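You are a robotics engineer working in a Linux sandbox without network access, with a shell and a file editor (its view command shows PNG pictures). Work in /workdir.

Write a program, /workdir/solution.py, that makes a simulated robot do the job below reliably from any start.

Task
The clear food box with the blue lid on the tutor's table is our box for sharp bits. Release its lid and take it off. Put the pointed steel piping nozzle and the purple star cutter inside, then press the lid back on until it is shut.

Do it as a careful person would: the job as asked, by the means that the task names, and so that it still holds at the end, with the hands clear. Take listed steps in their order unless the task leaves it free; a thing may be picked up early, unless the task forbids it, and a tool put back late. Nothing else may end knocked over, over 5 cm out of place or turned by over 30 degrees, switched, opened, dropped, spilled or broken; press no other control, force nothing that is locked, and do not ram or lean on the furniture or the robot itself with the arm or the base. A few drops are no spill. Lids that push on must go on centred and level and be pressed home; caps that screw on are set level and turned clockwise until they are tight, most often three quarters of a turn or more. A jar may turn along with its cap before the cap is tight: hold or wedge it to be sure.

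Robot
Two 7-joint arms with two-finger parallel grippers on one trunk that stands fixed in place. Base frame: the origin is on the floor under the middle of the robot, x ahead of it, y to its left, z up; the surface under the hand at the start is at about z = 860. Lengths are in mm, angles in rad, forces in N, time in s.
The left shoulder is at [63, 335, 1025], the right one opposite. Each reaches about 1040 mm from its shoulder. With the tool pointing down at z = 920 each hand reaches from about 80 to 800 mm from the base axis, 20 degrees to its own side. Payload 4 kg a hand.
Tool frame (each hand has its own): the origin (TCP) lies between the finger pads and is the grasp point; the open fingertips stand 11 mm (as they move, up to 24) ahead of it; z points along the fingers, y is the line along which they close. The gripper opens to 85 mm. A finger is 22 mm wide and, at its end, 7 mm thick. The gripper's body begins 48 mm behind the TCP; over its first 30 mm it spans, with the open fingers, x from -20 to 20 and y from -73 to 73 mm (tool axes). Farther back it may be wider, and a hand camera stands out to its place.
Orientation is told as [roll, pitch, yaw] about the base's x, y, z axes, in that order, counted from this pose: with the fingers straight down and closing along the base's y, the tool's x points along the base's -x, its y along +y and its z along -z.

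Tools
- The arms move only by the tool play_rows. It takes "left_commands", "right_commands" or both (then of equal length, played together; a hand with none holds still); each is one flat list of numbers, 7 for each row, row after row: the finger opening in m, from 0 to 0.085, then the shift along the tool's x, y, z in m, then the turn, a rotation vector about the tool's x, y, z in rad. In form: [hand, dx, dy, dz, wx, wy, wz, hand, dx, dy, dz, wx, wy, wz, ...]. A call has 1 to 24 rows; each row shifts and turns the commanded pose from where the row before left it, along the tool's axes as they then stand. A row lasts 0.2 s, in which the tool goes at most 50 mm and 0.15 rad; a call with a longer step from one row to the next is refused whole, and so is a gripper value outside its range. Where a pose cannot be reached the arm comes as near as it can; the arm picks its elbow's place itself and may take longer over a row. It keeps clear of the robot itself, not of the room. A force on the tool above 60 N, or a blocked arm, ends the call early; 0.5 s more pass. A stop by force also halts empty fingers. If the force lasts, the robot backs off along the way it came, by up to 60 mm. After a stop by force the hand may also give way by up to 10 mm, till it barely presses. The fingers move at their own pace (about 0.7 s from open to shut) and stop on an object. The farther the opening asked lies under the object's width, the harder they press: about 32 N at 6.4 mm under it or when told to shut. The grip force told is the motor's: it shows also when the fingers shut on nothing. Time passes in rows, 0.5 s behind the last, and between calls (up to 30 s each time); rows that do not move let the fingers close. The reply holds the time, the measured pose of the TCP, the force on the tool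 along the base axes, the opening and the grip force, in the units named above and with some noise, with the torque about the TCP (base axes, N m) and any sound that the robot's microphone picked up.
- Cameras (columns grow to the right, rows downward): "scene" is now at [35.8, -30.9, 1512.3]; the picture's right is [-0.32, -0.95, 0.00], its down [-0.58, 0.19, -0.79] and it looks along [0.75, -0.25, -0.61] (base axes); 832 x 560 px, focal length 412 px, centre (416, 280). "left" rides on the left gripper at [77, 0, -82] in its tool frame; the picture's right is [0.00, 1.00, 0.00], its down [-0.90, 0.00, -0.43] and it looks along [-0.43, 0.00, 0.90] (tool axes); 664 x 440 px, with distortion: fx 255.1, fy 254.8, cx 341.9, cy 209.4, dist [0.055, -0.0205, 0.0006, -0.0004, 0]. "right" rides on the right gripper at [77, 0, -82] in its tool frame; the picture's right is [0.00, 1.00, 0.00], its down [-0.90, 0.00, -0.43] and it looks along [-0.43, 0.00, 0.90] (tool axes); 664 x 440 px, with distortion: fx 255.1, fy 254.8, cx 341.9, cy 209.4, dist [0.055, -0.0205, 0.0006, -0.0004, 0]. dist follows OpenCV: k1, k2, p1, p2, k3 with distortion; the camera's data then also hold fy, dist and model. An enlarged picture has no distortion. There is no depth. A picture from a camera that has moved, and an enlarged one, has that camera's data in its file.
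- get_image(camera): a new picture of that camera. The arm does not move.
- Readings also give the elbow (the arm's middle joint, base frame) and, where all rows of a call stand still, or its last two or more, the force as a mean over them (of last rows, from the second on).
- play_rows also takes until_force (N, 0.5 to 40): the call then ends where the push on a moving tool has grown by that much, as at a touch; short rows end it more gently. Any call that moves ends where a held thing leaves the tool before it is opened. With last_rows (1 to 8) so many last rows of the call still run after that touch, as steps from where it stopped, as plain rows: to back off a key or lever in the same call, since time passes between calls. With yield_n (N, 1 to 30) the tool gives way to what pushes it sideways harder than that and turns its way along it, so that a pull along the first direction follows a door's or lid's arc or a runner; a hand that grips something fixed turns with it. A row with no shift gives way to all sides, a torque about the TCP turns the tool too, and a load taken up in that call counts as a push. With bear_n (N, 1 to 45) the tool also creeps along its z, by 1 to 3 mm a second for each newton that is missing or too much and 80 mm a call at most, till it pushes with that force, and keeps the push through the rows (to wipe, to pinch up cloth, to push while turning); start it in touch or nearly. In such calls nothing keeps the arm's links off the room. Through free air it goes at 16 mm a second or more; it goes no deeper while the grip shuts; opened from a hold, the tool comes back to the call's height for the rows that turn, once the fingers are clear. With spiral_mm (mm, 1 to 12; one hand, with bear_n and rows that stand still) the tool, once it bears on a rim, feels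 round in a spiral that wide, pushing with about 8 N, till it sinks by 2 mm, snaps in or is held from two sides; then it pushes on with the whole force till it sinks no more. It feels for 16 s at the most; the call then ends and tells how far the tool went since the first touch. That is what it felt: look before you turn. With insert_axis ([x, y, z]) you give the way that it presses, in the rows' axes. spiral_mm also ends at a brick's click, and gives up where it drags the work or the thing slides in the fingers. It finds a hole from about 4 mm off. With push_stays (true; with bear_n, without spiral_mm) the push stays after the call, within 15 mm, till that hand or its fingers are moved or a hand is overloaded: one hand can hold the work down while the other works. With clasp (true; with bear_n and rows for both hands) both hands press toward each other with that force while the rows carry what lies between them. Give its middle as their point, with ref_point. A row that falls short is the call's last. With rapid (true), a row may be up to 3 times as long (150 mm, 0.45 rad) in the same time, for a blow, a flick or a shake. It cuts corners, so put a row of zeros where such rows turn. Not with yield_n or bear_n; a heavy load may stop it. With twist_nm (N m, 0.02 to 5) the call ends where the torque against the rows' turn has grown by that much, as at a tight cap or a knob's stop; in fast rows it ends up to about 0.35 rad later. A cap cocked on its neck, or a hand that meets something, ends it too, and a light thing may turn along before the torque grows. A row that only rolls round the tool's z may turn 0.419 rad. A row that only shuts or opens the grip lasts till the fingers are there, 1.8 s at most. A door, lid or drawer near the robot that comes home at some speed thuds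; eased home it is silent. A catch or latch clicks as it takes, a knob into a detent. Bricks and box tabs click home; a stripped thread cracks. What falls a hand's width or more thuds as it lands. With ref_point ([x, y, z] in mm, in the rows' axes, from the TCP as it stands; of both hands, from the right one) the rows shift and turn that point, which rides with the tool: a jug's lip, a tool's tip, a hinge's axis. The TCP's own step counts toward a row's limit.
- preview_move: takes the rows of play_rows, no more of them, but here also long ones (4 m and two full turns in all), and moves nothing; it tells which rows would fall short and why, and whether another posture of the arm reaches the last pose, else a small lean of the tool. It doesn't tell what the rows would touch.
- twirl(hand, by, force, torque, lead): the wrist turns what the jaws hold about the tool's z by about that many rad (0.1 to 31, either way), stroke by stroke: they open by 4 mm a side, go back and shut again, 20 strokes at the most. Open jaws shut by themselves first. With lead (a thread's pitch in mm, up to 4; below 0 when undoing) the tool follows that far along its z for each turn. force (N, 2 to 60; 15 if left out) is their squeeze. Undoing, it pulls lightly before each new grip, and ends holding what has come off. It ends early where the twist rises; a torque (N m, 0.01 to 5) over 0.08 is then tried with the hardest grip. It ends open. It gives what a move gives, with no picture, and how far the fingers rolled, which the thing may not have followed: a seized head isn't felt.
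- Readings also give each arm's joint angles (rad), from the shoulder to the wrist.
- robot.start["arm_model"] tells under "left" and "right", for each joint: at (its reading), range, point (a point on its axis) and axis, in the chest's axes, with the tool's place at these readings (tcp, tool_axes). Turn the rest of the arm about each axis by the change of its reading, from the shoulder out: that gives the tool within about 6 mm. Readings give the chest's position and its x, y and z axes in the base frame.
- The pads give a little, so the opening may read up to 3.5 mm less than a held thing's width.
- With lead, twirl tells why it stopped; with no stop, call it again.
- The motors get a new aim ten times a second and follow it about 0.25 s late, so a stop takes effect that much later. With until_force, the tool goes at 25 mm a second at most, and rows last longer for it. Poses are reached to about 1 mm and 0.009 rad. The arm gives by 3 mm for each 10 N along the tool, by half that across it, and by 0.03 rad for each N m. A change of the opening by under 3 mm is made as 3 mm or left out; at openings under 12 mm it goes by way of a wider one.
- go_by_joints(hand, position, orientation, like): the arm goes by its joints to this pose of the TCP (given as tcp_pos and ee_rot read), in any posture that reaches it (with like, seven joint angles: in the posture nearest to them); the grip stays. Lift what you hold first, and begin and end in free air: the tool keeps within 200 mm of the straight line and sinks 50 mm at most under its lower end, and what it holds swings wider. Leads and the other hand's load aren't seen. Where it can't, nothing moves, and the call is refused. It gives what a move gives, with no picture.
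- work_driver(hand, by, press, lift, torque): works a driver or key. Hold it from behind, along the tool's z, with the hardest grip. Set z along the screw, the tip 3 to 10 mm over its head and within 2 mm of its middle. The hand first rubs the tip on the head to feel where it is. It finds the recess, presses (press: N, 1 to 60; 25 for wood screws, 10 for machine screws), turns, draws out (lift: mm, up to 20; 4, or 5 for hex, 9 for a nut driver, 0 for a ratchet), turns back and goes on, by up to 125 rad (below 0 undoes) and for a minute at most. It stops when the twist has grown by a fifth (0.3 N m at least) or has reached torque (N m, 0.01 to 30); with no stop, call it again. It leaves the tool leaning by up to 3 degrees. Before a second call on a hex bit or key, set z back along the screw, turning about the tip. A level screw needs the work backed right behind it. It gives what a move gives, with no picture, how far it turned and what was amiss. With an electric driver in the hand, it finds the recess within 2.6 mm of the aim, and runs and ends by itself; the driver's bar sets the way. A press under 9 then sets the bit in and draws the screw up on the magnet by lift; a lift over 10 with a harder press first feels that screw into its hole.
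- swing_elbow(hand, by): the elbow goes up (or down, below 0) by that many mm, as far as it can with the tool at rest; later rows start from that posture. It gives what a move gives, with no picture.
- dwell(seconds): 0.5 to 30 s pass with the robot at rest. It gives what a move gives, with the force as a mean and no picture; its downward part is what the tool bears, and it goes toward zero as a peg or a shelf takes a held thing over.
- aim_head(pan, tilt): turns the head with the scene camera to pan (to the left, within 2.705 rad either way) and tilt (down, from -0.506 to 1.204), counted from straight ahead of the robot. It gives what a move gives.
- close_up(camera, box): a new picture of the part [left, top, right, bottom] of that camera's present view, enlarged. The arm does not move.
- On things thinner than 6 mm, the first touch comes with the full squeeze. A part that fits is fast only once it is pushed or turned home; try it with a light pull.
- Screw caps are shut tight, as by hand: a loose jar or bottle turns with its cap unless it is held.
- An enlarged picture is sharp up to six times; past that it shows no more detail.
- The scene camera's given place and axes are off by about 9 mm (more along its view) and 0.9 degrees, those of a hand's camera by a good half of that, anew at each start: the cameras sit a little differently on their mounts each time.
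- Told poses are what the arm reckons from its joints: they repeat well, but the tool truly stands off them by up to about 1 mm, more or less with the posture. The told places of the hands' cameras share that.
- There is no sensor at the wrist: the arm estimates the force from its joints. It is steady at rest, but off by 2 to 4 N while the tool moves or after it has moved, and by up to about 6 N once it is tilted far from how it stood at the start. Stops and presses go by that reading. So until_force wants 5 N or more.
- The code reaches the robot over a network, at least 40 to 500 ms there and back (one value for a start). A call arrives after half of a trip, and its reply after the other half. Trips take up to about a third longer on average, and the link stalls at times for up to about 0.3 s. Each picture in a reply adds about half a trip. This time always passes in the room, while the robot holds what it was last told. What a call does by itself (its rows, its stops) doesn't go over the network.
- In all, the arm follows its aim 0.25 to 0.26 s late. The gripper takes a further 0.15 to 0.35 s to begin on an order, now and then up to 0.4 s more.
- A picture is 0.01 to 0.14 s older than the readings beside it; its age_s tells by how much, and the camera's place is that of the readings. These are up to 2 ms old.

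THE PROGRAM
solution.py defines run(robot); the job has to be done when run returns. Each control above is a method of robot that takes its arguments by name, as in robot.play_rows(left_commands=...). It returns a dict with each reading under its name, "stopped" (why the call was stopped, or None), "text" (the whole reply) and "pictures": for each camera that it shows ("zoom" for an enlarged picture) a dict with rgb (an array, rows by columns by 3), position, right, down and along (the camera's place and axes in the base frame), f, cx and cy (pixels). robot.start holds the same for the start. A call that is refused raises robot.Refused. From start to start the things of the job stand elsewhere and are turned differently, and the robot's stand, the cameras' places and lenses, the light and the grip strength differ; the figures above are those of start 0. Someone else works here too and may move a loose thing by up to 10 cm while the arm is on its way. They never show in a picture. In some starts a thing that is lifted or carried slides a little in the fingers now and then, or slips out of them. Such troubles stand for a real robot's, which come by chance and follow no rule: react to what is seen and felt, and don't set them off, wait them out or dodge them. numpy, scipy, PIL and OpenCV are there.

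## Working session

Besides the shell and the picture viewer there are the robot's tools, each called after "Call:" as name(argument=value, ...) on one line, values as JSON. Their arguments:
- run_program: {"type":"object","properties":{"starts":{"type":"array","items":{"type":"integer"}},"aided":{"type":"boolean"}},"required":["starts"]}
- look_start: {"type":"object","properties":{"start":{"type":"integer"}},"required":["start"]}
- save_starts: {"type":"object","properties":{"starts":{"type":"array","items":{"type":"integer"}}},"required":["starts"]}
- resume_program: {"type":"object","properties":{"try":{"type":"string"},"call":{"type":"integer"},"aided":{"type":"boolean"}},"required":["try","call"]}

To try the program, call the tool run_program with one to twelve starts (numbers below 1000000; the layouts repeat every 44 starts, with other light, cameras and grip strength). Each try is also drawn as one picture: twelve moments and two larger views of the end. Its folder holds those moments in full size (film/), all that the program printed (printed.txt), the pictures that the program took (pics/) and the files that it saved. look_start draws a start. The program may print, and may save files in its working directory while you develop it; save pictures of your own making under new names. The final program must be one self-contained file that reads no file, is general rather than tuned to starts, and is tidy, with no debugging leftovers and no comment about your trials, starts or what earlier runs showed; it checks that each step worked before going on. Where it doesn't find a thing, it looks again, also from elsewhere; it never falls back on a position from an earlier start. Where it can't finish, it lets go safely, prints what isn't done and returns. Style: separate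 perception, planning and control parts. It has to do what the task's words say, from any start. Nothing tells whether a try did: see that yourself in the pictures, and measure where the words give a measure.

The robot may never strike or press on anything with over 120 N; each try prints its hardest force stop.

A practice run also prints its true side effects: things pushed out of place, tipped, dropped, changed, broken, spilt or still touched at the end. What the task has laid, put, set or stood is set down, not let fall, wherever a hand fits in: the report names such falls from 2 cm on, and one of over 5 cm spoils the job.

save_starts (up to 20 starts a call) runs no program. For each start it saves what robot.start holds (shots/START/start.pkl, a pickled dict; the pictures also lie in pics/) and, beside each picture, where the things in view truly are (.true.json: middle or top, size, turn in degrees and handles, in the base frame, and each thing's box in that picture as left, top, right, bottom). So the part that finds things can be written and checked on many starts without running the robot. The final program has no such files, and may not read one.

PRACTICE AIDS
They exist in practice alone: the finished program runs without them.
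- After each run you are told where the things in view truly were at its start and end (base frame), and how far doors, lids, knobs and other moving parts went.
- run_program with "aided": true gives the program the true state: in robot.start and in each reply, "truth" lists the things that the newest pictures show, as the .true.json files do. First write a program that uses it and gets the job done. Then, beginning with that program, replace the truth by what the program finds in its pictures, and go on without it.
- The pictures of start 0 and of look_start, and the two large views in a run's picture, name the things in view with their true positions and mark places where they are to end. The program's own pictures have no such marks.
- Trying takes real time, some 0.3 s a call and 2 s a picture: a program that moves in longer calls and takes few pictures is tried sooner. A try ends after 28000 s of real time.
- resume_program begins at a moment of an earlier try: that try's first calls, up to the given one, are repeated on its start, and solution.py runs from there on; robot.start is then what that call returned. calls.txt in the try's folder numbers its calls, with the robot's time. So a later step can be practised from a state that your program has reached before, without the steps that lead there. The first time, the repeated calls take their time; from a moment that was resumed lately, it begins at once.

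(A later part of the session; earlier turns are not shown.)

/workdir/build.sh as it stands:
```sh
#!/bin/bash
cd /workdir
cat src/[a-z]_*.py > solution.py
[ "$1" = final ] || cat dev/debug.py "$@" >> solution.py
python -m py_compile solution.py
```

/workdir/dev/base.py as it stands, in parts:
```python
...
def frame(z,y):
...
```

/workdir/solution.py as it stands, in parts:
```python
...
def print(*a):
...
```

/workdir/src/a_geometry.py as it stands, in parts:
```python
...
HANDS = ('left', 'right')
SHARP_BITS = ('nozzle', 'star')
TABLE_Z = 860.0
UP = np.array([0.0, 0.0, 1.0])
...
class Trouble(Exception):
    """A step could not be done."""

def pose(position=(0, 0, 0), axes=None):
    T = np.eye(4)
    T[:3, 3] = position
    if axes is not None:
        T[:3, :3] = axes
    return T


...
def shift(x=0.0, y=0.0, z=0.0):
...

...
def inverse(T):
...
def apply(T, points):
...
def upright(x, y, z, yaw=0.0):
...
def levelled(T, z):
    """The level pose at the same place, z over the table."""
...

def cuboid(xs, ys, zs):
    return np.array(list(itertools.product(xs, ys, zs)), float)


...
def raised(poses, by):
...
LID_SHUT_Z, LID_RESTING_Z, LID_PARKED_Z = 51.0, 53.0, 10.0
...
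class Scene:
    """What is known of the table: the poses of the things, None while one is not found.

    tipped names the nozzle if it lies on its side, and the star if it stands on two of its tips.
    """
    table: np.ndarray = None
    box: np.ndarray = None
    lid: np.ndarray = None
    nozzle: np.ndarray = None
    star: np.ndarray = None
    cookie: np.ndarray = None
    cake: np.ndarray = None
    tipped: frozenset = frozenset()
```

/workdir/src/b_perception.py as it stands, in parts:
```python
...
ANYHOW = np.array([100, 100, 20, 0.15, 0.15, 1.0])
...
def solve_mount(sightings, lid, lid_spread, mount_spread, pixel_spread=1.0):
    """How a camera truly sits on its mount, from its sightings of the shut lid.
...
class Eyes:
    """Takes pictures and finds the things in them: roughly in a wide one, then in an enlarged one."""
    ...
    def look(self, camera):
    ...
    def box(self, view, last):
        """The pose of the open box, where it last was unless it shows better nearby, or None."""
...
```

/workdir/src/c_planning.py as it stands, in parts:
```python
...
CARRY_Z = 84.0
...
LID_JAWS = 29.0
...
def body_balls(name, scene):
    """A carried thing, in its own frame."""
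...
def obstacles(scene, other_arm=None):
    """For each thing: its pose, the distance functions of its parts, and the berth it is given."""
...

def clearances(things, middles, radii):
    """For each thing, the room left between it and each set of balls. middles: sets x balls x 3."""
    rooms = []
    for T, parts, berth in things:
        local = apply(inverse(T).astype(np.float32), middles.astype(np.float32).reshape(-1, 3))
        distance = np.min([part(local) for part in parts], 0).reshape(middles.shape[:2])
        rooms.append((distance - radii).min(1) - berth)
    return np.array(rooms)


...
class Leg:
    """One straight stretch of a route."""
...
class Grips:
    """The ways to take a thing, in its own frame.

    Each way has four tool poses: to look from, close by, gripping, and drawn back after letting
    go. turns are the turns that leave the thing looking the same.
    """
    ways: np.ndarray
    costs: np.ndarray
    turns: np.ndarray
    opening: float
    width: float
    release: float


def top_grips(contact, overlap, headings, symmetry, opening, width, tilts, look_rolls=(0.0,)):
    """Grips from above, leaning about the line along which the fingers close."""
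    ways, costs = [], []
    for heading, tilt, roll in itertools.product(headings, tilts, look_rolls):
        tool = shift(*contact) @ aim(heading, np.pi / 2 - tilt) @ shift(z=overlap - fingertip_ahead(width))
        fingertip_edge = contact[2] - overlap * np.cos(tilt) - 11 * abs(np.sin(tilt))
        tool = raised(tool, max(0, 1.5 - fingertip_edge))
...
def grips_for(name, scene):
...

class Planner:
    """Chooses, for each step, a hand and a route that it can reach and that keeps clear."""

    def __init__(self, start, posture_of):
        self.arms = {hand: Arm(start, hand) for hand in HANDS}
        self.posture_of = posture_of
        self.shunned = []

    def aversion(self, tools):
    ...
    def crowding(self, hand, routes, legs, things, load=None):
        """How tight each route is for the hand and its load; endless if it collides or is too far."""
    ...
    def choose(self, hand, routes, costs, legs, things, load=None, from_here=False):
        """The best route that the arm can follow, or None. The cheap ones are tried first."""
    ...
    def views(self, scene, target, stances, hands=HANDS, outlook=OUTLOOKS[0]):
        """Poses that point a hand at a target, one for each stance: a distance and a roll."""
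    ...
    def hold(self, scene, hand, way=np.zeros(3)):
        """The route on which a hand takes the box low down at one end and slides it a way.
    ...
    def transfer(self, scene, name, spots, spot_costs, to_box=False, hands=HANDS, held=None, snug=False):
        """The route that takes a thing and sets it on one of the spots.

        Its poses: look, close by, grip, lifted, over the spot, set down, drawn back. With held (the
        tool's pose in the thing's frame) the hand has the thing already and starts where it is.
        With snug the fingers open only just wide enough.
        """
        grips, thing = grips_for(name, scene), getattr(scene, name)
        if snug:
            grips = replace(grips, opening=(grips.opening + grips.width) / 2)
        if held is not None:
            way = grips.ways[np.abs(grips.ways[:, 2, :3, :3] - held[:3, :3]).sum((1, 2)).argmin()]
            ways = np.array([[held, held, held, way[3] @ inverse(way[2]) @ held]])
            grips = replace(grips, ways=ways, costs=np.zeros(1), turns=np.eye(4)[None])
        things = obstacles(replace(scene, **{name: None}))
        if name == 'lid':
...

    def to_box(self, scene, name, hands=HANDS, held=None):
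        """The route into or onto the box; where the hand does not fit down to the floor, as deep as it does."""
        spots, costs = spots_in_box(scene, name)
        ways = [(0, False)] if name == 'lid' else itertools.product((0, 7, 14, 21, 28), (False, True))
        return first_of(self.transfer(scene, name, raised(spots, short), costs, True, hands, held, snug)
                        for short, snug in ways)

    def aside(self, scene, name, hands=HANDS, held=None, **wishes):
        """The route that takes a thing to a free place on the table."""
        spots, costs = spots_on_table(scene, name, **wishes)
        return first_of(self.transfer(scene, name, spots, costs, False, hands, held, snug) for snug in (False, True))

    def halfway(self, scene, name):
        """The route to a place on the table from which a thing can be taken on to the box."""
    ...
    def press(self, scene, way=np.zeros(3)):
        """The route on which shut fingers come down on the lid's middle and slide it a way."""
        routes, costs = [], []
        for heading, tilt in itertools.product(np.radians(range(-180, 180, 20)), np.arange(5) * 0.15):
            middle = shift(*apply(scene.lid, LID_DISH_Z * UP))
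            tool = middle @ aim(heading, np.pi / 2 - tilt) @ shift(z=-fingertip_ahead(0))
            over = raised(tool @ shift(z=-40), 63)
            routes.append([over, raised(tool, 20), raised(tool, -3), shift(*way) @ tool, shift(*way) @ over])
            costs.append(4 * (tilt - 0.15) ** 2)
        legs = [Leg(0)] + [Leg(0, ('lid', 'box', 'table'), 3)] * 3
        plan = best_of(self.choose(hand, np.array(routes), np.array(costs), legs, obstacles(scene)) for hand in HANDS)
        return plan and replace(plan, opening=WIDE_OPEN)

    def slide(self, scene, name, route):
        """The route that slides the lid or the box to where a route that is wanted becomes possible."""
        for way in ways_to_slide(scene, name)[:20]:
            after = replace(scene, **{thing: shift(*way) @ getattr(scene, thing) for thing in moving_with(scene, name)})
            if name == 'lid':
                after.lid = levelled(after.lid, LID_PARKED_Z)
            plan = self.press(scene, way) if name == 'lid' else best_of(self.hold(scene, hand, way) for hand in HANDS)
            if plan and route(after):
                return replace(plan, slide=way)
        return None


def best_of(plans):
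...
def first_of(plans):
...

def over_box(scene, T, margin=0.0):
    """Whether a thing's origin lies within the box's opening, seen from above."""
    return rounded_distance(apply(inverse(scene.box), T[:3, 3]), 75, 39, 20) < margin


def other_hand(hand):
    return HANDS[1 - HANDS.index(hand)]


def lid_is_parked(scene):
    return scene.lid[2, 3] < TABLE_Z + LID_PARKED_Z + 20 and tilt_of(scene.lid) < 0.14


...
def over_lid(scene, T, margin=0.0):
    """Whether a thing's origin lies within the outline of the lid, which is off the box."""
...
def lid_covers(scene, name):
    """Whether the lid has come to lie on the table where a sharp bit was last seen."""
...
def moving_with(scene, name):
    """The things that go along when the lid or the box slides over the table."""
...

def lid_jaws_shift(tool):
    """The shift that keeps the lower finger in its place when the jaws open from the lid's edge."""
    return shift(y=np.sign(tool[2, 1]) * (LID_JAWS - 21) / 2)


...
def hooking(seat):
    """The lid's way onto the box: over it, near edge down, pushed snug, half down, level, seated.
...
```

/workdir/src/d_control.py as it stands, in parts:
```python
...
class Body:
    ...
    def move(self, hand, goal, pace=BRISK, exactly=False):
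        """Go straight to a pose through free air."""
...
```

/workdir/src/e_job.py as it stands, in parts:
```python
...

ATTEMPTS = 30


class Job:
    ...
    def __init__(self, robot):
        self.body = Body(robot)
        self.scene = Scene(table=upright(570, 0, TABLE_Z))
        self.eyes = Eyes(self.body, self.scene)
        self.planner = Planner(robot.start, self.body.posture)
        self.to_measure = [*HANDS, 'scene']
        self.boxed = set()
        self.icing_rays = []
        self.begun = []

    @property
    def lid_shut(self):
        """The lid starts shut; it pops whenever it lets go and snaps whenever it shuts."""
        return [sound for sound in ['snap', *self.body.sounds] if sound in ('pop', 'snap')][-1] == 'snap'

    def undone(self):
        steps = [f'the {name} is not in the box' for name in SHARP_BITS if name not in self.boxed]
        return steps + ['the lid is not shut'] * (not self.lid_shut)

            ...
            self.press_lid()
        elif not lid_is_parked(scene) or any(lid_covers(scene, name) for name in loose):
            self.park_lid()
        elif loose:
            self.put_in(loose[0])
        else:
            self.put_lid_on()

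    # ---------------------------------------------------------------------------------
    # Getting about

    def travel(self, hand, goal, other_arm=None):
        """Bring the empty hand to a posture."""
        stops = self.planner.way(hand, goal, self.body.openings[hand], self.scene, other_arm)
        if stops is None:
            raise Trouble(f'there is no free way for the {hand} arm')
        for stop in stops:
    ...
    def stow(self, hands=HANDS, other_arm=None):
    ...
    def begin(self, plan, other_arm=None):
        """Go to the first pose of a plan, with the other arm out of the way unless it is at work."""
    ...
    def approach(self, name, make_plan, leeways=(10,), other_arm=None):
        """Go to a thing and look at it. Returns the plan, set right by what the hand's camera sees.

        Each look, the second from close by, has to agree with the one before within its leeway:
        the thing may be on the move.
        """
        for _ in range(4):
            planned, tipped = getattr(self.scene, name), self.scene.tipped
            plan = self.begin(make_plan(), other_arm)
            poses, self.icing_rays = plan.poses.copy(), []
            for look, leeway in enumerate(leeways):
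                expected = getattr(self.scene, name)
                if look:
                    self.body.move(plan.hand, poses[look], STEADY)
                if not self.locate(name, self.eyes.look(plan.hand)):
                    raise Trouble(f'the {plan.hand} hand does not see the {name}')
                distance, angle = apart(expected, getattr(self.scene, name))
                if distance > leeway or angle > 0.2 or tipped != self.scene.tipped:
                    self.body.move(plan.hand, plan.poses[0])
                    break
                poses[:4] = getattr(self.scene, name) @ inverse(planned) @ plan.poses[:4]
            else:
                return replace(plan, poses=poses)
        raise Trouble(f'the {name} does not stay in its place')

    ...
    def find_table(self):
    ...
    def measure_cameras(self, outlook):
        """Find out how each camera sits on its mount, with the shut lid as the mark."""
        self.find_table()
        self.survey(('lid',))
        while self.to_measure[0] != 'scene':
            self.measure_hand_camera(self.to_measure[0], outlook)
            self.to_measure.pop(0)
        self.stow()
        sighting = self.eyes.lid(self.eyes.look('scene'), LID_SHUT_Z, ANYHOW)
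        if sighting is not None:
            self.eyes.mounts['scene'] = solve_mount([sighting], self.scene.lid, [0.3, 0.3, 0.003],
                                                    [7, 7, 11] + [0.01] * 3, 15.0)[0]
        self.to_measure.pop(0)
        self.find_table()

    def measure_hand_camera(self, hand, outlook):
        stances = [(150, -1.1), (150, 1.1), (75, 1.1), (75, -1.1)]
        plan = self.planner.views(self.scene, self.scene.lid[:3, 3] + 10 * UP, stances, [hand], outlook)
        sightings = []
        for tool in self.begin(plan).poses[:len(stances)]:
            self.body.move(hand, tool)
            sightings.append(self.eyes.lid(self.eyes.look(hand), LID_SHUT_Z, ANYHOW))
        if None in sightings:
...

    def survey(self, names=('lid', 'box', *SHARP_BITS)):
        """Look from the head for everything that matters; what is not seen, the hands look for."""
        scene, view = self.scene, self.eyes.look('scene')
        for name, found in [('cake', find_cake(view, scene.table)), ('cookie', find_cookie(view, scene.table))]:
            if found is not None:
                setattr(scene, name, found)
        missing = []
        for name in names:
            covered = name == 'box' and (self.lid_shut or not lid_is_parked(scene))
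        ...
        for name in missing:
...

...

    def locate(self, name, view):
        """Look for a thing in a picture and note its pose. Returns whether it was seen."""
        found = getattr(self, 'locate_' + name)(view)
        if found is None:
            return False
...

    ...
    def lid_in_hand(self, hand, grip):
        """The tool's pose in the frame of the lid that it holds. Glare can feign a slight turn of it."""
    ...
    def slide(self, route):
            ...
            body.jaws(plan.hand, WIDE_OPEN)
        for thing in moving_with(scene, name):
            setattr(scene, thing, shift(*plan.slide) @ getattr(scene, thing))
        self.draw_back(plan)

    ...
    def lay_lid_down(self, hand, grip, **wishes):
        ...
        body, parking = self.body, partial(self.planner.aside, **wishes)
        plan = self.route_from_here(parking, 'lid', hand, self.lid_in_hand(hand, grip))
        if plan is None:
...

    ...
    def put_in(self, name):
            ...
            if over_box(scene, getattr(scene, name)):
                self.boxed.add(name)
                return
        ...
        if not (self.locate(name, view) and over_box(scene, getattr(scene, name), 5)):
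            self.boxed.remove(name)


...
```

```bash
cd /workdir; rm -rf src_bak_052; cp -r src src_bak_052; cat src/b_perception.py
```

```text
# =====================================================================================
# Perception
# =====================================================================================

class View:
    """A picture without distortion or colour cast, and the pose of its camera."""

    def __init__(self, camera, picture, mount, table):
        self.camera = camera
        self.f = float(picture['f'])
        self.centre = np.array([picture['cx'], picture['cy']]) - 0.5
        self.rgb = np.asarray(picture['rgb'], np.float32)
        if picture.get('dist') is not None:
            ideal = np.array([[self.f, 0, self.centre[0]], [0, self.f, self.centre[1]], [0, 0, 1]])
            lens = ideal.copy()
            lens[1, 1] = picture.get('fy', self.f)
            maps = cv2.initUndistortRectifyMap(lens, np.array(picture['dist'], float), None, ideal,
                                               self.rgb.shape[1::-1], cv2.CV_32FC1)
            self.rgb = cv2.remap(self.rgb, *maps, cv2.INTER_LINEAR, borderMode=cv2.BORDER_REPLICATE)
        self.size = np.array(self.rgb.shape[1::-1])
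        axes = np.column_stack([picture['right'], picture['down'], picture['along']])
        self.told = pose(picture['position'], Rotation.from_matrix(axes).as_matrix())
        self.pose = self.told @ mount
        cast = self.colour_cast(table)
        self.rgb = np.minimum(self.rgb / cast, 255 / cast.max())  # Glare stays white.
        logs = np.log(cv2.GaussianBlur(self.rgb, (0, 0), 0.7) + 15)
        self.red = logs[..., 0] - logs[..., 1]
        self.blue = logs[..., 2] - logs[..., 1]

    def colour_cast(self, table):
        """The tint of the grey table top."""
        grid = cuboid(np.linspace(-0.7, 0.9, 70) * TABLE_HALF[0],
                      np.linspace(-0.8, 0.8, 120) * TABLE_HALF[1], [0])
        colours = self.sample(self.rgb, apply(table, grid)[None])[0] + 1
        tints = colours / colours[:, 1:2]
        grey = (colours[:, 1] > 70) & (colours.max(1) < 250) & (np.abs(np.log(tints)).max(1) < 0.17)
        return np.median(tints[grey], 0) if grey.sum() > 20 else np.ones(3, np.float32)

    def pixels(self, in_camera):
        return self.centre + self.f * in_camera[..., :2] / np.maximum(in_camera[..., 2:], 1.0)

    def project(self, points):
        return self.pixels(apply(inverse(self.pose), points))

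    def shows(self, points):
        pixels = self.project(points)
        return ((pixels >= 0) & (pixels < self.size - 1)).all(-1)

    def ray(self, pixel):
        direction = self.pose[:3, :3] @ np.r_[(pixel - self.centre) / self.f, 1]
        return self.pose[:3, 3], direction / np.linalg.norm(direction)

    def sample(self, image, points):
        pixels = self.project(points).astype(np.float32)
        return cv2.remap(image, pixels[..., 0], pixels[..., 1], cv2.INTER_LINEAR)

    def mask(self, shape, T):
        """Where a shape at this pose lies in the picture."""
        mask = np.zeros(self.rgb.shape[:2], np.float32)
        for part in shape:
            part = apply(inverse(self.pose) @ T, part)
            if (part[:, 2] > 20).any():
                pixels = np.clip(self.pixels(part[part[:, 2] > 20]), -1e4, 1e4)
                cv2.fillConvexPoly(mask, cv2.convexHull(pixels.round().astype(np.int32)), 1.0)
        return mask


def ramp(values, low, high):
    return np.clip((values - low) / (high - low), 0, 1).astype(np.float32)


def lid_colour(view):
    return ramp(view.blue - view.red, 0.05, 0.14) * ramp(view.red, 0.0, -0.03)


def star_colour(view):
    return (ramp(view.blue, 0.05, 0.18) * ramp(view.red, -0.02, 0.04)
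            * ramp(view.blue - view.red, -0.03, 0.04))


def icing_colour(view):
    return (ramp(view.red, 0.04, 0.15) * ramp(view.blue, -0.04, 0.02)
            * ramp(view.red - view.blue, 0.0, 0.06) * ramp(view.rgb[..., 0], 40, 70))


def tan_colour(view):
    return ramp(view.red - view.blue, 0.07, 0.2) * ramp(view.blue, -0.02, -0.06)


def dark_colour(view):
    return ramp(view.rgb.max(-1), 120, 70)


def centroid(image):
    moments = cv2.moments(image)
    return np.array([moments['m10'], moments['m01']]) / max(moments['m00'], 1e-6)


def rounded_distance(points, half_length, half_width, radius):
    """Signed distance in the plane from a rounded rectangle."""
    x = np.abs(points[..., 0]) - (half_length - radius)
    y = np.abs(points[..., 1]) - (half_width - radius)
    return np.hypot(np.maximum(x, 0), np.maximum(y, 0)) + np.minimum(np.maximum(x, y), 0) - radius


def plane_grid(half, step):
    xs, ys = (np.arange(-int(h / step), int(h / step) + 1) * step for h in half)
    return np.stack([*np.meshgrid(xs, ys, indexing='ij'), np.zeros((len(xs), len(ys)))], -1)


def patch_scores(view, colour, table, z, outline, bands, step, yaw=0.0):
    """For each place on the table, how well a colour fills an outline at height z and ends there.

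    bands are two ranges of distance from the outline: the one to be filled and the one to be free.
    """
    grid = plane_grid(TABLE_HALF + 100, step)
    chart = view.sample(colour, apply(table @ shift(z=z), grid))
    cells = plane_grid([np.hypot(*outline[:2]) + bands[1][1]] * 2, step)
    distance = rounded_distance(apply(turn(z=-yaw), cells), *outline)
    inside, outside = ((distance >= low) & (distance <= high) for low, high in bands)
    kernel = (inside / inside.sum() - outside / outside.sum()).astype(np.float32)
    on_table = rounded_distance(grid, *TABLE_HALF, 0) < 25 - 0.8 * outline[1]
    return on_table * cv2.filter2D(chart, -1, kernel, borderType=cv2.BORDER_CONSTANT)


def peaks(scores, table, step, least, count=1):
    """The best few places that score at least so much, as poses on the table."""
    grid = plane_grid(TABLE_HALF + 100, step)
    places = []
    while len(places) < count and scores.max() >= least:
        top = grid[scores >= scores.max() - 1e-3]
        place = top[len(top) // 2]
        places.append(table @ shift(*place))
        scores = np.where(np.linalg.norm(grid - place, axis=-1) < 50, 0, scores)
    return places


def find_table(view, guess):
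    """The table top, from where it ends against the wooden floor."""
    step = 5.0
    grid = plane_grid(TABLE_HALF + 350, step)
    cells = plane_grid(TABLE_HALF + 60, step)
    distance = rounded_distance(cells, *TABLE_HALF, 0)
    free_edges = cells[..., 0] > 100 - TABLE_HALF[0]
    kernel = (np.sign(distance) * (np.abs(distance) < 50) * free_edges).astype(np.float32)
    floor = ramp(view.red - view.blue, 0.12, 0.3)
    found = []
    for yaw in np.radians(np.arange(-20, 20.1, 0.5)):
        frame = guess @ turn(z=yaw)
        scores = cv2.filter2D(view.sample(floor, apply(frame, grid)), -1, kernel,
                              borderType=cv2.BORDER_CONSTANT) / (kernel > 0).sum()
        found.append((scores.max(), frame @ shift(*grid.reshape(-1, 3)[scores.argmax()])))
    score, table = max(found, key=lambda entry: entry[0])
    return table if score > 0.25 else None


def find_cake(view, table):
    """The cake, by its black board and the bluish tier on it."""
    board = patch_scores(view, dark_colour(view), table, 12, (122,) * 3, [(-18, -3), (6, 22)], 3.0)
    bluish = ramp(view.blue - view.red, 0.03, 0.1)
    tier = patch_scores(view, bluish, table, 70, (95,) * 3, [(-95, -10), (100, 110)], 3.0)
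    samples = partial(outline_samples, view, CAKE_SHAPE[:1], covers=CAKE_SHAPE[1:])
    for rough in peaks(board * ramp(tier, 0, 0.3), table, 3.0, 0.1):
        return fit_outline(view, -view.rgb.mean(-1), samples, rough, ON_A_LEVEL, 20.0).pose
    return None


def find_cookie(view, table):
    scores = patch_scores(view, tan_colour(view), table, 6, (35,) * 3, [(-35, -4), (6, 16)], 2.0)
    return next(iter(peaks(scores, table, 2.0, 0.45)), None)


def off_cake(view, scene):
    if scene.cake is None:
        return np.float32(1)
    return 1 - view.mask(CAKE_SHAPE[1:], scene.cake)


def along_polygon(corners, spacing):
    """Evenly spaced points round a polygon, and the number of the side that each lies on."""
    sides = np.roll(corners, -1, 0) - corners
    ends = np.r_[0, np.cumsum(np.linalg.norm(sides, axis=1))]
    along = np.arange(spacing / 2, ends[-1], spacing)
    side = np.searchsorted(ends, along) - 1
    return corners[side] + sides[side] * ((along - ends[side]) / np.diff(ends)[side])[:, None], side


def outline_samples(view, shape, T, spacing=2.0, covers=()):
    """Points of a shape that lie on its outline in the picture, and the outline's normals there.

    covers are further parts that only hide some of the outline.
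    """
    to_camera = inverse(view.pose) @ T
    hulls = []
    for part in (*shape, *covers):
        pixels = view.pixels(apply(to_camera, part))
        order = cv2.convexHull(pixels.astype(np.float32), returnPoints=False)[:, 0]
        sides = np.roll(pixels[order], -1, 0) - pixels[order]
        normals = sides[:, ::-1] * [1, -1] / (np.linalg.norm(sides, axis=1, keepdims=True) + 1e-9)
        hulls.append((part[order], normals, (pixels[order] * normals).sum(1)))
    all_points, all_normals = [], []
    for corners, normals, _ in hulls[:len(shape)]:
        points, side = along_polygon(corners, spacing)
        just_outside = view.pixels(apply(to_camera, points)) + 0.3 * normals[side]
        free = np.all([(just_outside @ n.T - d).max(1) > 0 for _, n, d in hulls], 0)
        all_points.append(points[free])
        all_normals.append(normals[side][free])
    return np.vstack(all_points), np.vstack(all_normals)


def profiles(image, pixels, normals, offsets):
    """The image along each normal; not a number outside the picture."""
    grid = (pixels[:, None] + offsets[:, None] * normals[:, None]).astype(np.float32)
    return cv2.remap(image, grid[..., 0], grid[..., 1], cv2.INTER_LINEAR, borderValue=np.nan)


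def steepest_fall(image, pixels, normals, reach):
    """How far out along each normal the image falls most steeply, and how steeply."""
    offsets = np.arange(-reach - 1, reach + 1.01, 0.5)
    values = profiles(image, pixels, normals, offsets)
    fall = np.nan_to_num(values[:, :-2] - values[:, 2:])
    peak = fall[:, 1:-1].argmax(1) + 1
    before, top, after = (fall[np.arange(len(peak)), peak + k] for k in (-1, 0, 1))
    fine = np.clip((after - before) / np.maximum(2 * top - before - after, 1e-6), -2, 2)
    return offsets[peak + 1] + 0.25 * fine, top


@dataclass
class Sighting:
    """A shape fitted to a picture: its pose, and the outline points that support it."""
    view: View
    pose: np.ndarray
    points: np.ndarray
    normals: np.ndarray
    pixels: np.ndarray
    support: float


ON_A_LEVEL = np.array([100, 100, 1e-3, 1e-5, 1e-5, 1.0])
ANYHOW = np.array([100, 100, 20, 0.15, 0.15, 1.0])
UNTURNED = np.array([100, 100, 20, 0.15, 0.15, 1e-5])


def fit_outline(view, image, samples, guess, freedom, reach):
    """Move a thing from a guess, as far as freedom lets it, until its outline lies on the edges.

    samples gives the outline's points and normals for a pose; the image falls along the normals.
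    """
    T = guess
    scale = view.f / np.linalg.norm(view.pose[:3, 3] - guess[:3, 3])
    for span in np.maximum(np.array([1, 1, 0.6, 0.35, 0.2, 0, 0]) * reach * scale, max(2.0, 1.5 * scale)):
        points, normals = samples(T)
        to_camera = inverse(view.pose) @ T
        local = apply(to_camera, points)
        pixels, depth = view.pixels(local), np.maximum(local[:, 2:], 1.0)
        offsets, fall = steepest_fall(image, pixels, normals, span)
        edge = fall > max(3.0, 0.3 * np.percentile(fall, 85))
        slope = np.column_stack([normals, -(normals * local[:, :2] / depth).sum(1)])
        slope = slope * view.f / depth @ to_camera[:3, :3]
        jacobian = np.hstack([slope, np.cross(points, slope)])
        strayed, step = step_of(inverse(guess) @ T), np.zeros(6)
        for width in (span, span / 2, span / 3, span / 4):
            weights = edge / (1 + ((offsets - jacobian @ step) / width) ** 2) ** 2
            step = np.linalg.solve(jacobian.T @ (jacobian * weights[:, None]) + np.diag(freedom ** -2),
                                   jacobian.T @ (weights * offsets) - strayed / freedom ** 2)
        T = T @ nudge(step)
    good = edge & (np.abs(offsets - jacobian @ step) < max(1.0, scale))
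    found = pixels + offsets[:, None] * normals
    return Sighting(view, T, points[good], normals[good], found[good], good.mean())


def fit_lid(view, guess, freedom):
    """Glare may pale the lid and the table may look bluish, so the fit is tried in several ways."""
    blueness = cv2.GaussianBlur(np.maximum(view.rgb[..., 2] - view.rgb[..., 0], -3), (0, 0), 0.7)
    pale, deep = (level * np.tanh(blueness / level) for level in (22, 60))
    samples = partial(outline_samples, view, LID_SHAPE, covers=LID_FLAPS)
    roughs = [fit_outline(view, image, samples, guess, freedom, reach).pose
              for image, reach in ((pale, 12.0), (deep, 12.0), (pale, 4.0))]
    return max((fit_outline(view, deep, samples, rough, freedom, 2.0) for rough in roughs),
               key=lambda sighting: sighting.support)


def on_level(sighting, z):
    """The pose of a sighted lid that is known to lie level, with its skirt z over the table."""
    view = sighting.view
    place = at_height(view.ray(view.project(sighting.pose[:3, 3])), TABLE_Z + z)
    rough = upright(*place, yaw_of(sighting.pose))
    return rough if view.camera == 'scene' else fit_lid(view, rough, ON_A_LEVEL).pose


def spot_lid(view, scene, z):
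    """Roughly where the lid is, if its skirt is about z over the table."""
    blue = lid_colour(view) * off_cake(view, scene)
    yaws = np.radians(np.arange(0, 180, 6))
    scores = [patch_scores(view, blue, scene.table, z + 10, (85, 49, 29), [(-49, -3), (6, 26)], 4.0, yaw)
              for yaw in yaws]
    best = np.argmax(np.max(scores, (1, 2)))
    places = peaks(scores[best], scene.table, 4.0, 0.3)
    return places[0] @ upright(0, 0, z, yaws[best]) if places else None


def line_chart(view, frame, half, step):
    """The fine lines in a level plane, as complex numbers with twice their normal's angle.

    Faint lines count as much as strong ones, and dark or coloured things do not count.
    """
    grey = view.rgb.mean(-1)
    plain = (grey > 0.4 * np.percentile(grey, 70)) & (np.abs(view.red - view.blue) < 0.15)
    plain = cv2.erode(plain.astype(np.float32), np.ones((7, 7)))
    places = apply(frame, plane_grid(half, step))
    scale = view.f / np.linalg.norm(view.pose[:3, 3] - frame[:3, 3])
    lightness = cv2.GaussianBlur(np.log(grey + 15), (0, 0), max(0.7, 0.5 * step * scale))
    along_x, along_y = np.gradient(view.sample(lightness, places), step)
    slope = along_x + 1j * along_y
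    return slope ** 2 / (np.abs(slope) ** 2 + 0.006 ** 2) * view.sample(plain, places)


def band_scores(chart, outline, width, step, yaw):
    """For each place, how well lines run along a band inside an outline, and not just outside it."""
    distance = rounded_distance(apply(turn(z=-yaw), plane_grid([92, 92], step)), *outline)
    band = ramp(distance, 1, -0.5) * ramp(distance, -width - 1, -width + 0.5)
    beyond = (distance > 2) & (distance < 6)
    along_x, along_y = np.gradient(distance, step)
    kernel = (along_x + 1j * along_y) ** 2 * (band / band.sum() - 0.5 * beyond / beyond.sum())
    return sum(cv2.matchTemplate(part(chart).astype(np.float32), part(kernel).astype(np.float32), cv2.TM_CCORR)
               for part in (np.real, np.imag))


def spot_box(view, guess, reach, swing, step):
    """The clear box within reach and swing of a guess, by the lines of its flange, and a score."""
    chart = line_chart(view, guess @ shift(z=FLANGE_Z), [reach + 92] * 2, step)
    places = plane_grid([reach] * 2, step)
    best = guess, 0.0
    for yaw in np.linspace(-swing, swing, 2 * int(swing * 50 / step) + 1):
        scores = band_scores(chart, FLANGE, FLANGE_WIDTH, step, yaw)
        if scores.max() > best[1]:
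            best = guess @ upright(*places.reshape(-1, 3)[scores.argmax()], yaw), scores.max()
    return best


def spot_stars(view, scene, least, count=1):
    """The places that look most like the star. From straight above only its thin rim is purple."""
    purple = cv2.dilate(star_colour(view) * off_cake(view, scene), np.ones((3, 3)))
    scores = patch_scores(view, purple, scene.table, STAR_HEIGHT / 2, (27,) * 3, [(-27, -2), (10, 22)], 2.0)
    return peaks(scores, scene.table, 2.0, least, count)


def fit_star(view, rough, shape):
    """Turn a shape until it covers the purple blob near a rough pose best, then fit its outline."""
    around = view.mask([cuboid([-45, 45], [-45, 45], [0, 40])], rough)
    contours = cv2.findContours((star_colour(view) * around > 0.4).astype(np.uint8),
                                cv2.RETR_EXTERNAL, cv2.CHAIN_APPROX_SIMPLE)[0]
    blob = cv2.drawContours(np.zeros_like(around), contours, -1, 1.0, cv2.FILLED)
    middle = at_height(view.ray(centroid(blob)), rough[2, 3] + np.vstack(shape)[:, 2].mean())
    guesses = [upright(*middle[:2], rough[2, 3], yaw) for yaw in np.radians(np.arange(0, 180, 6))]
    guess = min(guesses, key=lambda T: np.abs(view.mask(shape, T) - blob).sum())
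    purple = 100 * np.clip(view.blue, 0, 0.35) * ramp(view.red, -0.2, -0.08)
    return fit_outline(view, purple, partial(outline_samples, view, shape, spacing=1.5), guess, ON_A_LEVEL, 4.0)


def spot_icings(view, scene, least, count=1):
    """The rays to what looks most like the pink icing on the nozzle."""
    pink = icing_colour(view) * off_cake(view, scene)
    scores = patch_scores(view, pink, scene.table, 22, (8,) * 3, [(-8, 0), (14, 24)], 2.0)
    return [view.ray(icing_middle(view, place)) for place in peaks(scores, scene.table, 2.0, least, count)]


def icing_middle(view, place):
    """The middle of the icing's outline. Bright light leaves only a trace of its colour."""
    near, around = (view.mask([cuboid([-half, half], [-half, half], [8, 36])], place) > 0 for half in (18, 30))
    red, blue = (cv2.GaussianBlur(tint, (0, 0), 1) - np.median(tint[around]) for tint in (view.red, view.blue))
    count, patches, facts, _ = cv2.connectedComponentsWithStats(np.uint8(near & (red > 0.04) & (blue > -0.02)))
    if count == 1:
        return view.project(place[:3, 3] + ICING_Z * UP)
    areas = facts[1:, cv2.CC_STAT_AREA]
    outline = cv2.convexHull(cv2.findNonZero(np.uint8(np.r_[False, areas > 0.1 * areas.max()][patches])))
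    return centroid(cv2.fillConvexPoly(np.zeros(patches.shape, np.float32), outline, 1.0))


def lying_nozzle(view, icing):
    """The pose of a nozzle on its side: the steel cone runs from the icing where the picture is busy."""
    grey = np.log(view.rgb.mean(-1) + 15)
    scale = view.f / np.linalg.norm(view.pose[:3, 3] - icing)
    busy = np.abs(grey - cv2.GaussianBlur(grey, (0, 0), 4 * scale)) * (1 - icing_colour(view))
    cone = filled((-14, 4), (-8, 8), (10, 10), 1.0)
    under = icing - LYING_ICING_Z * UP
    poses = [upright(*under, yaw) @ shift(x=-LYING_ICING_X) for yaw in np.radians(np.arange(0, 360, 4))]
    scores = np.array([view.sample(busy, apply(T, cone)[None]).mean() for T in poses])
    weights = np.maximum(scores - 0.7 * scores.max(), 0) * [T[:3, 0] @ poses[scores.argmax()][:3, 0] > 0.6
                                                            for T in poses]
    x, y, _ = weights @ np.array(poses)[:, :3, 0]
    return upright(*under, np.arctan2(y, x)) @ shift(x=-LYING_ICING_X)


def at_height(ray, z):
    origin, direction = ray
    return origin + direction * (z - origin[2]) / direction[2]


def meeting_point(rays):
    """The point nearest to all rays, and how far it lies from the farthest."""
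    across = [np.eye(3) - np.outer(direction, direction) for _, direction in rays]
    point = np.linalg.lstsq(sum(across), sum(a @ ray[0] for a, ray in zip(across, rays)), rcond=None)[0]
    return point, max(np.linalg.norm(a @ (point - ray[0])) for a, ray in zip(across, rays))


def solve_mount(sightings, lid, lid_spread, mount_spread, pixel_spread=1.0):
    """How a camera truly sits on its mount, from its sightings of the shut lid.

    Returns the mount's correction, the lid's pose and the misfit in pixels.
    """
    spread = np.r_[mount_spread, lid_spread, np.tile([0.3] * 3 + [0.002] * 3, len(sightings))]

    def unpack(values):
        values = values * spread
        return nudge(values[:6]), lid @ upright(*values[6:8], 0, values[8]), values[9:].reshape(-1, 6)

    def misfits(values, wobbly=True):
        mount, lid_pose, wobbles = unpack(values)
        errors = []
        for sighting, wobble in zip(sightings, wobbles):
            same_way = sighting.pose[:3, 0] @ lid[:3, 0] > 0
            camera = sighting.view.told @ mount @ nudge(wobble * wobbly)
            local = apply(inverse(camera) @ lid_pose @ turn(z=0 if same_way else np.pi), sighting.points)
            errors.append(((sighting.view.pixels(local) - sighting.pixels) * sighting.normals).sum(1))
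        return np.concatenate(errors)

    best = least_squares(lambda values: np.r_[misfits(values) / pixel_spread, values], np.zeros(len(spread))).x
    return *unpack(best)[:2], np.sqrt(np.mean(misfits(best, wobbly=False) ** 2))


class Eyes:
    """Takes pictures and finds the things in them: roughly in a wide one, then in an enlarged one."""

    def __init__(self, body, scene):
        self.body, self.scene = body, scene
        self.mounts = {camera: np.eye(4) for camera in ('scene', *HANDS)}

    def look(self, camera):
        picture = self.body.call('get_image', camera=camera)['pictures'][camera]
        return View(camera, picture, self.mounts[camera], self.scene.table)

    def enlarge(self, view, T, half_sizes):
        """A close-up of a block around a pose."""
        pixels = view.project(apply(T, cuboid(*[(-half, half) for half in half_sizes])))
        low, high = pixels.min(0), pixels.max(0)
        half = view.size * np.clip(((high - low) / view.size).max() / 2, 1 / 12, 1 / 2)
        if half[0] > 0.4 * view.size[0]:
            return view
        middle = np.clip((low + high) / 2, half, view.size - half)
        box = [int(round(edge)) for edge in (*(middle - half), *(middle + half))]
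        picture = self.body.call('close_up', camera=view.camera, box=box)['pictures']['zoom']
        return View(view.camera, picture, self.mounts[view.camera], self.scene.table)

    def lid(self, view, z, freedom):
        """A sighting of the lid, whose skirt is about z over the table, or None."""
        guesses = [T for T in (self.scene.lid, spot_lid(view, self.scene, z)) if T is not None]
        if not guesses:
            return None
        blue = lid_colour(view) * off_cake(view, self.scene) + 0.05
        rough = max((fit_lid(view, guess, freedom) for guess in guesses),
                    key=lambda fit: fit.support * (blue * view.mask(LID_SHAPE, fit.pose)).sum()).pose
        sighting = fit_lid(self.enlarge(view, raised(rough, 5), (105, 65, 15)), rough, freedom)
        plausible = -25 < sighting.pose[2, 3] - TABLE_Z < 110 and tilt_of(sighting.pose) < 0.9
        return sighting if plausible and sighting.support > 0.5 else None

    def box(self, view, last):
        """The pose of the open box, where it last was unless it shows better nearby, or None."""
        around = self.enlarge(view, raised(last, RIM_Z), (200, 170, 0))
        here, here_score = spot_box(around, last, 6, 0.06, 1.0)
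        there, there_score = spot_box(around, last, 120, 0.7, 1.0)
        if there_score > max(0.29, 1.2 * here_score):
            here = there
        elif here_score < 0.22:
            return None
        return spot_box(self.enlarge(view, raised(here, RIM_Z), (94, 58, 0)), here, 3, 0.035, 0.25)[0]

    def star(self, view, ground_along):
        """The pose of the star and whether it is tipped, or None. ground_along tells what it rests on."""
        for rough in spot_stars(view, self.scene, 0.03, 3):
            near = self.enlarge(view, raised(rough, 20), (45, 45, 20))
            for place in spot_stars(near, self.scene, 0.08):
                ray = near.ray(near.project(place[:3, 3] + STAR_HEIGHT / 2 * UP))
                ground = TABLE_Z + ground_along(ray)
                place = upright(*at_height(ray, ground + STAR_HEIGHT / 2)[:2], ground)
                flat, tipped = (fit_star(near, place, shape) for shape in (STAR_SHAPE, TIPPED_STAR_SHAPE))
                best = max(flat, tipped, key=lambda sighting: sighting.support)
                if best.support > 0.4:
                    return best.pose, best is tipped
        return None

    def icing(self, view):
        """A close-up of the nozzle and the ray to its icing, or None."""
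        doubtful = None
        for rough in spot_icings(view, self.scene, 0.05, 3):
            near = self.enlarge(view, pose(at_height(rough, TABLE_Z + 22)), (42, 42, 10))
            for ray in spot_icings(near, self.scene, 0.55):
                return near, ray
            for ray in spot_icings(near, self.scene, 0.33):
                doubtful = doubtful or (near, ray)
        return doubtful
```

```bash
cd /workdir; ./build.sh final; python - <<'E'
import ast,re,collections
src=open('solution.py').read(); t=ast.parse(src)
names=collections.Counter(re.findall(r'[A-Za-z_]\w*',src))
for n in ast.walk(t):
    if isinstance(n,(ast.FunctionDef,ast.ClassDef)) and names[n.name]<2: print('unused',n.name)
for n in t.body:
    if isinstance(n,ast.Assign):
        for x in ast.walk(n.targets[0]):
            if isinstance(x,ast.Name) and names[x.id]<2: print('unused',x.id)
for f in ast.walk(t):
    if isinstance(f,ast.FunctionDef):
        st={x.id for x in ast.walk(f) if isinstance(x,ast.Name) and isinstance(x.ctx,ast.Store)}|{a.arg for a in f.args.args}
        ld={x.id for x in ast.walk(f) if isinstance(x,ast.Name) and isinstance(x.ctx,ast.Load)}
        if st-ld-{'_','self'}: print(f.name,st-ld)
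        if f.end_lineno-f.lineno>32: print('long',f.name,f.end_lineno-f.lineno)
L=src.split('\n'); print(len(L), collections.Counter(len(l)//5*5 for l in L if len(l)>=100))
for i,l in enumerate(L):
    if len(l)>115: print(i+1,len(l),l.strip()[:60])
E
grep -n '#' solution.py | grep -v '====\|----'
```

```text
unused locate_lid
unused locate_box
unused locate_star
unused locate_nozzle
long transfer 60
2053 Counter({100: 57, 105: 38, 110: 21, 115: 3, 120: 1})
1174 117 return first_of(self.transfer(scene, name, spots, costs, Fal
1191 118 plan = best_of(self.choose(hand, np.array(routes), np.array(
1197 120 after = replace(scene, **{thing: shift(*way) @ getattr(scene
1200 118 plan = self.press(scene, way) if name == 'lid' else best_of(
17:# Geometry
149:# The things. Each has its origin under its middle; the lid's lies at its skirt's lower edge.
150:# A shape is a list of convex parts, each given by its corners.
185:# Perception
208:        self.rgb = np.minimum(self.rgb / cast, 255 / cast.max())  # Glare stays white.
688:# Planning
697:OUTLOOKS = [(0.0, 1.15), (0.0, 0.6), (1.1, 0.8), (-1.1, 0.8)]  # heading and dip; glare differs between them
1343:# Control
1346:BRISK, STEADY, SLOW, CREEPING = 30.0, 15.0, 5.0, 1.5  # mm in a row
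1462:# The job
1521:    # Getting about
1594:    # Looking
1745:    # The lid
1764:        # The lid would jam on a box that cannot give way while it is unhooked.
1977:    # The sharp bits
```

```bash
cd /workdir; cat > /tmp/e.py <<'E'
import re
A,B,C,D,E=[f'/workdir/src/{n}.py' for n in 'a_geometry b_perception c_planning d_control e_job'.split()]
S={f:open(f).read() for f in (A,B,C,D,E)}
def sub(f,old,new,n=1):
    assert S[f].count(old)==n,(S[f].count(old),old); S[f]=S[f].replace(old,new)
def cut(f,first,until):
    i=S[f].index(first); j=S[f].index(until,i); t=S[f][i:j]; S[f]=S[f][:i]+S[f][j:]; return t

# --- geometry: the scene and the questions asked of it
rd=cut(B,'def rounded_distance','def plane_grid')
sub(A,'def cuboid(',rd+'def cuboid(')
pred=cut(C,'def over_box','def other_hand')+cut(C,'def lid_is_parked','def lid_jaws_shift')
oh=cut(C,'def other_hand','def lid_jaws_shift')
sub(A,'def pose(position',oh+'def pose(position')
S[A]+='    boxed: frozenset = frozenset()\n\n\n'+pred.rstrip()+'\n'
sub(A,'''    tipped names the nozzle if it lies on its side, and the star if it stands on two of its tips.
''','''    tipped names the nozzle if it lies on its side, and the star if it stands on two of its tips.
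    boxed names the sharp bits that are in the box.
''')

# --- perception: the tracker
loc=cut(E,'    def locate(self, name, view)','    # ------')
loc=loc.replace('self.boxed','self.scene.boxed').replace('self.to_measure','self.unmeasured')
loc=loc.replace("""        found = getattr(self, 'locate_' + name)(view)
""","""        finders = {'lid': self.lid_pose, 'box': self.box_pose, 'star': self.star_pose, 'nozzle': self.nozzle_pose}
        found = finders[name](view)
""")
for n in ('lid','box','star','nozzle'): loc=loc.replace(f'def locate_{n}(',f'def {n}_pose(')
shut=cut(E,'    @property','    def undone')
S[B]+='''

class Tracker:
    """Keeps the scene up to date from what is seen and heard."""

    def __init__(self, body, eyes, scene):
        self.body, self.eyes, self.scene = body, eyes, scene
        self.unmeasured = [*HANDS, 'scene']
        self.icing_rays = []

'''+shut+'''    def measure_hand_camera(self, hand, sightings):
        """Set a hand's camera right, and with it the lid's pose, from several sightings of the shut lid."""
        if None in sightings:
            raise Trouble(f'the {hand} hand does not see the lid')
        guess = levelled(sightings[-1].pose, LID_SHUT_Z)
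        mount, lid, misfit = solve_mount(sightings, guess, [30, 30, 0.2], [6, 6, 8] + [0.01] * 3)
        if misfit > 3:
            raise Trouble(f'the views of the {hand} hand do not agree')
        self.eyes.mounts[hand] = mount
        self.scene.lid, self.scene.box = lid, levelled(lid, 0)
        self.unmeasured.remove(hand)

    def measure_head_camera(self, sighting):
        """Set the head's camera right, so that it sees the shut lid where the hands do."""
        if sighting is not None:
            self.eyes.mounts['scene'] = solve_mount([sighting], self.scene.lid, [0.3, 0.3, 0.003],
                                                    [7, 7, 11] + [0.01] * 3, 15.0)[0]
        self.unmeasured.remove('scene')

    def locate_bystanders(self, view):
        """Note the things that have no part in the job and are to be kept clear of."""
        for name, finder in [('cake', find_cake), ('cookie', find_cookie)]:
            found = finder(view, self.scene.table)
            if found is not None:
                setattr(self.scene, name, found)

'''+loc.rstrip()+'\n'

# --- the job
sub(E,'''        self.scene = Scene(table=upright(570, 0, TABLE_Z))
        self.eyes = Eyes(self.body, self.scene)
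''','''        self.scene = Scene(table=AHEAD)
        self.eyes = Eyes(self.body, self.scene)
        self.tracker = Tracker(self.body, self.eyes, self.scene)
''')
sub(E,'ATTEMPTS = 30\n','ATTEMPTS = 30\nAHEAD = upright(570, 0, TABLE_Z)  # The search for the table starts here.\n')
sub(E,'''        self.to_measure = [*HANDS, 'scene']
        self.boxed = set()
        self.icing_rays = []
''','')
cut(E,"        while self.to_measure[0] != 'scene':","    def survey")
sub(E,"        self.survey(('lid',))\n",'''        self.survey(('lid',))
        for hand in HANDS:
            if hand in self.tracker.unmeasured:
                self.tracker.measure_hand_camera(hand, self.sight_lid_all_round(hand, outlook))
        self.stow()
        self.tracker.measure_head_camera(self.eyes.lid(self.eyes.look('scene'), LID_SHUT_Z, ANYHOW))
        self.find_table()

    def sight_lid_all_round(self, hand, outlook):
        """Look at the shut lid from far and near, with the hand rolled either way."""
        stances = [(150, -1.1), (150, 1.1), (75, 1.1), (75, -1.1)]
        plan = self.planner.views(self.scene, self.scene.lid[:3, 3] + 10 * UP, stances, [hand], outlook)
        sightings = []
        for tool in self.begin(plan).poses[:len(stances)]:
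            self.body.move(hand, tool)
            sightings.append(self.eyes.lid(self.eyes.look(hand), LID_SHUT_Z, ANYHOW))
        return sightings

''')
cut(E,"        for name, found in [('cake'","        missing = []")
sub(E,"        missing = []\n","        self.tracker.locate_bystanders(view)\n        missing = []\n")
for old,new in [('self.to_measure','self.tracker.unmeasured'),('self.lid_shut','self.tracker.lid_shut'),('self.locate(','self.tracker.locate('),
                ('self.icing_rays','self.tracker.icing_rays'),('self.lid_in_hand(','self.tracker.lid_in_hand('),
                ('self.boxed.add(name)','scene.boxed |= {name}'),('self.boxed.remove(name)','scene.boxed -= {name}'),('self.boxed','self.scene.boxed')]:
    S[E]=S[E].replace(old,new)

# --- planning: transfer in smaller pieces
cut(C,"        grips, thing = grips_for(name, scene), getattr(scene, name)","    def to_box")
sub(C,"    def to_box",'''        grips = grips_for(name, scene)
        if snug:
            grips = replace(grips, opening=(grips.opening + grips.width) / 2)
        things, legs = obstacles_for(scene, name), transfer_legs(scene, name, grips, to_box)
        if held is not None:
            grips = grips.as_held(held)
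            legs[:3] = [Leg(grips.width, tuple(set(things) - {'trunk'}), 1)] * 3
        body, in_tool = body_balls(name, scene), np.linalg.inv(grips.ways[:, 2])
        picks = picking(getattr(scene, name), body, grips)
        places = placing(spots, grips, hooked=to_box and name == 'lid')
        turning = np.arccos(np.clip((getattr(scene, name) @ grips.turns)[:, :3, 0] @ spots[:, :3, 0].T, -1, 1))
        turning_costs = np.where(turning < 2.8, 0.2 * turning, np.inf)
        letting_go = replace(legs[4], steps=1, loaded=not legs[4].in_box)

        def part_costs(hand, parts, part_legs):
            load = body, np.tile(in_tool, (len(parts), 1, 1))
            flat = parts.reshape(-1, *parts.shape[2:])
            return self.crowding(hand, flat, part_legs, things, load).reshape(parts.shape[:2])

        def route_of(hand):
            pick_costs = part_costs(hand, picks, legs[:3]) + grips.costs
            if not np.isfinite(pick_costs).any():
                return None
            place_costs = part_costs(hand, places[:, :, 1:], [letting_go]) + spot_costs[:, None]
            costs = pick_costs[:, None] + place_costs + turning_costs[..., None]
            side, spot, way = np.unravel_index(np.argsort(costs, axis=None)[:600], costs.shape)
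            routes = np.concatenate([picks[side, way], places[spot, way]], 1)
            plan = self.choose(hand, routes, costs[side, spot, way], legs, things,
                               (body, in_tool[way]), held is not None)
            return plan and replace(plan, opening=LID_JAWS if name == 'lid' else grips.opening,
                                    grip=grips.ways[way[plan.choice], 2], spot=spots[spot[plan.choice]])

        return best_of(map(route_of, hands))

    def to_box''')
sub(C,'''    release: float

''','''    release: float

    def as_held(self, held):
        """The one way left to a hand that has the thing already, with the tool at held in its frame."""
        way = self.ways[np.abs(self.ways[:, 2, :3, :3] - held[:3, :3]).sum((1, 2)).argmin()]
        ways = np.array([[held, held, held, way[3] @ inverse(way[2]) @ held]])
        return replace(self, ways=ways, costs=np.zeros(1), turns=np.eye(4)[None])

''')
sub(C,'class Planner:','''def picking(thing, body, grips):
    """For each turn of a thing and each way to take it, the poses: look, close by, grip, lifted."""
    underside = apply(thing, body[:, :3])[:, 2].min() - body[:, 2].min()
    picks = (thing @ grips.turns)[:, None, None] @ grips.ways[:, :3]
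    return np.concatenate([picks, raised(picks[:, :, 2:], TABLE_Z + CARRY_Z - underside)], 2)


def placing(spots, grips, hooked):
    """For each spot and each way to hold a thing, the poses: over the spot, set down, drawn back."""
    places = spots[:, None, None] @ grips.ways[:, [2, 2, 3]]
    places[:, :, 0, 2, 3] += TABLE_Z + CARRY_Z - spots[:, None, 2, 3]
    if hooked:
        places[:, :, :2] = hooking(spots)[:2].swapaxes(0, 1)[:, None] @ grips.ways[:, 2:3]
    return places


def transfer_legs(scene, name, grips, to_box):
    """The stretches between the poses of picking and placing, and what each may come near."""
    thing, lid = getattr(scene, name), name == 'lid'
    from_box = ('box',) if lid and not lid_is_parked(scene) and over_box(scene, thing, 60) else ()
    source = ('table', 'lid') if not lid and over_lid(scene, thing) else ('table', *from_box)
    target = ('table', 'box') if lid and to_box else ('table',)
    in_box = to_box and not lid
    return [Leg(grips.opening, from_box, 2), Leg(grips.opening, source, 3), Leg(grips.width, source, 2),
            Leg(grips.width, steps=8, loaded=True),
            Leg(grips.release, target, 3, loaded=True, in_box=in_box), Leg(grips.release, target, 1, in_box=in_box)]


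class Planner:''')
sub(C,'def clearances(','''def obstacles_for(scene, name):
    """What is in the way of a thing that is moved. Bits in the box or under the lid do not hinder the lid."""
    things = obstacles(replace(scene, **{name: None}))
    if name != 'lid':
        return things
    return {other: entry for other, entry in things.items()
            if not (lid_covers(scene, other) or other in SHARP_BITS and over_box(scene, entry[0]))}


def clearances(''')
sub(C,'''        return first_of(self.transfer(scene, name, spots, costs, False, hands, held, snug) for snug in (False, True))
''','''        return first_of(self.transfer(scene, name, spots, costs, False, hands, held, snug)
                        for snug in (False, True))
''')
sub(C,'''        plan = best_of(self.choose(hand, np.array(routes), np.array(costs), legs, obstacles(scene)) for hand in HANDS)
''','''        plan = best_of(self.choose(hand, np.array(routes), np.array(costs), legs, obstacles(scene))
                       for hand in HANDS)
''')
sub(C,'''            after = replace(scene, **{thing: shift(*way) @ getattr(scene, thing) for thing in moving_with(scene, name)})
            if name == 'lid':
                after.lid = levelled(after.lid, LID_PARKED_Z)
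            plan = self.press(scene, way) if name == 'lid' else best_of(self.hold(scene, hand, way) for hand in HANDS)
''','''            after = replace(scene)
            after.slide(name, way)
            if name == 'lid':
                after.lid = levelled(after.lid, LID_PARKED_Z)
                plan = self.press(scene, way)
            else:
                plan = best_of(self.hold(scene, hand, way) for hand in HANDS)
''')
sub(A,'    boxed: frozenset = frozenset()\n','''    boxed: frozenset = frozenset()

    def slide(self, name, way):
        for thing in moving_with(self, name):
            setattr(self, thing, shift(*way) @ getattr(self, thing))
''')
sub(E,'''        for thing in moving_with(scene, name):
            setattr(scene, thing, shift(*plan.slide) @ getattr(scene, thing))
''','''        scene.slide(name, plan.slide)
''')
for f in S: open(f,'w').write(S[f])
E
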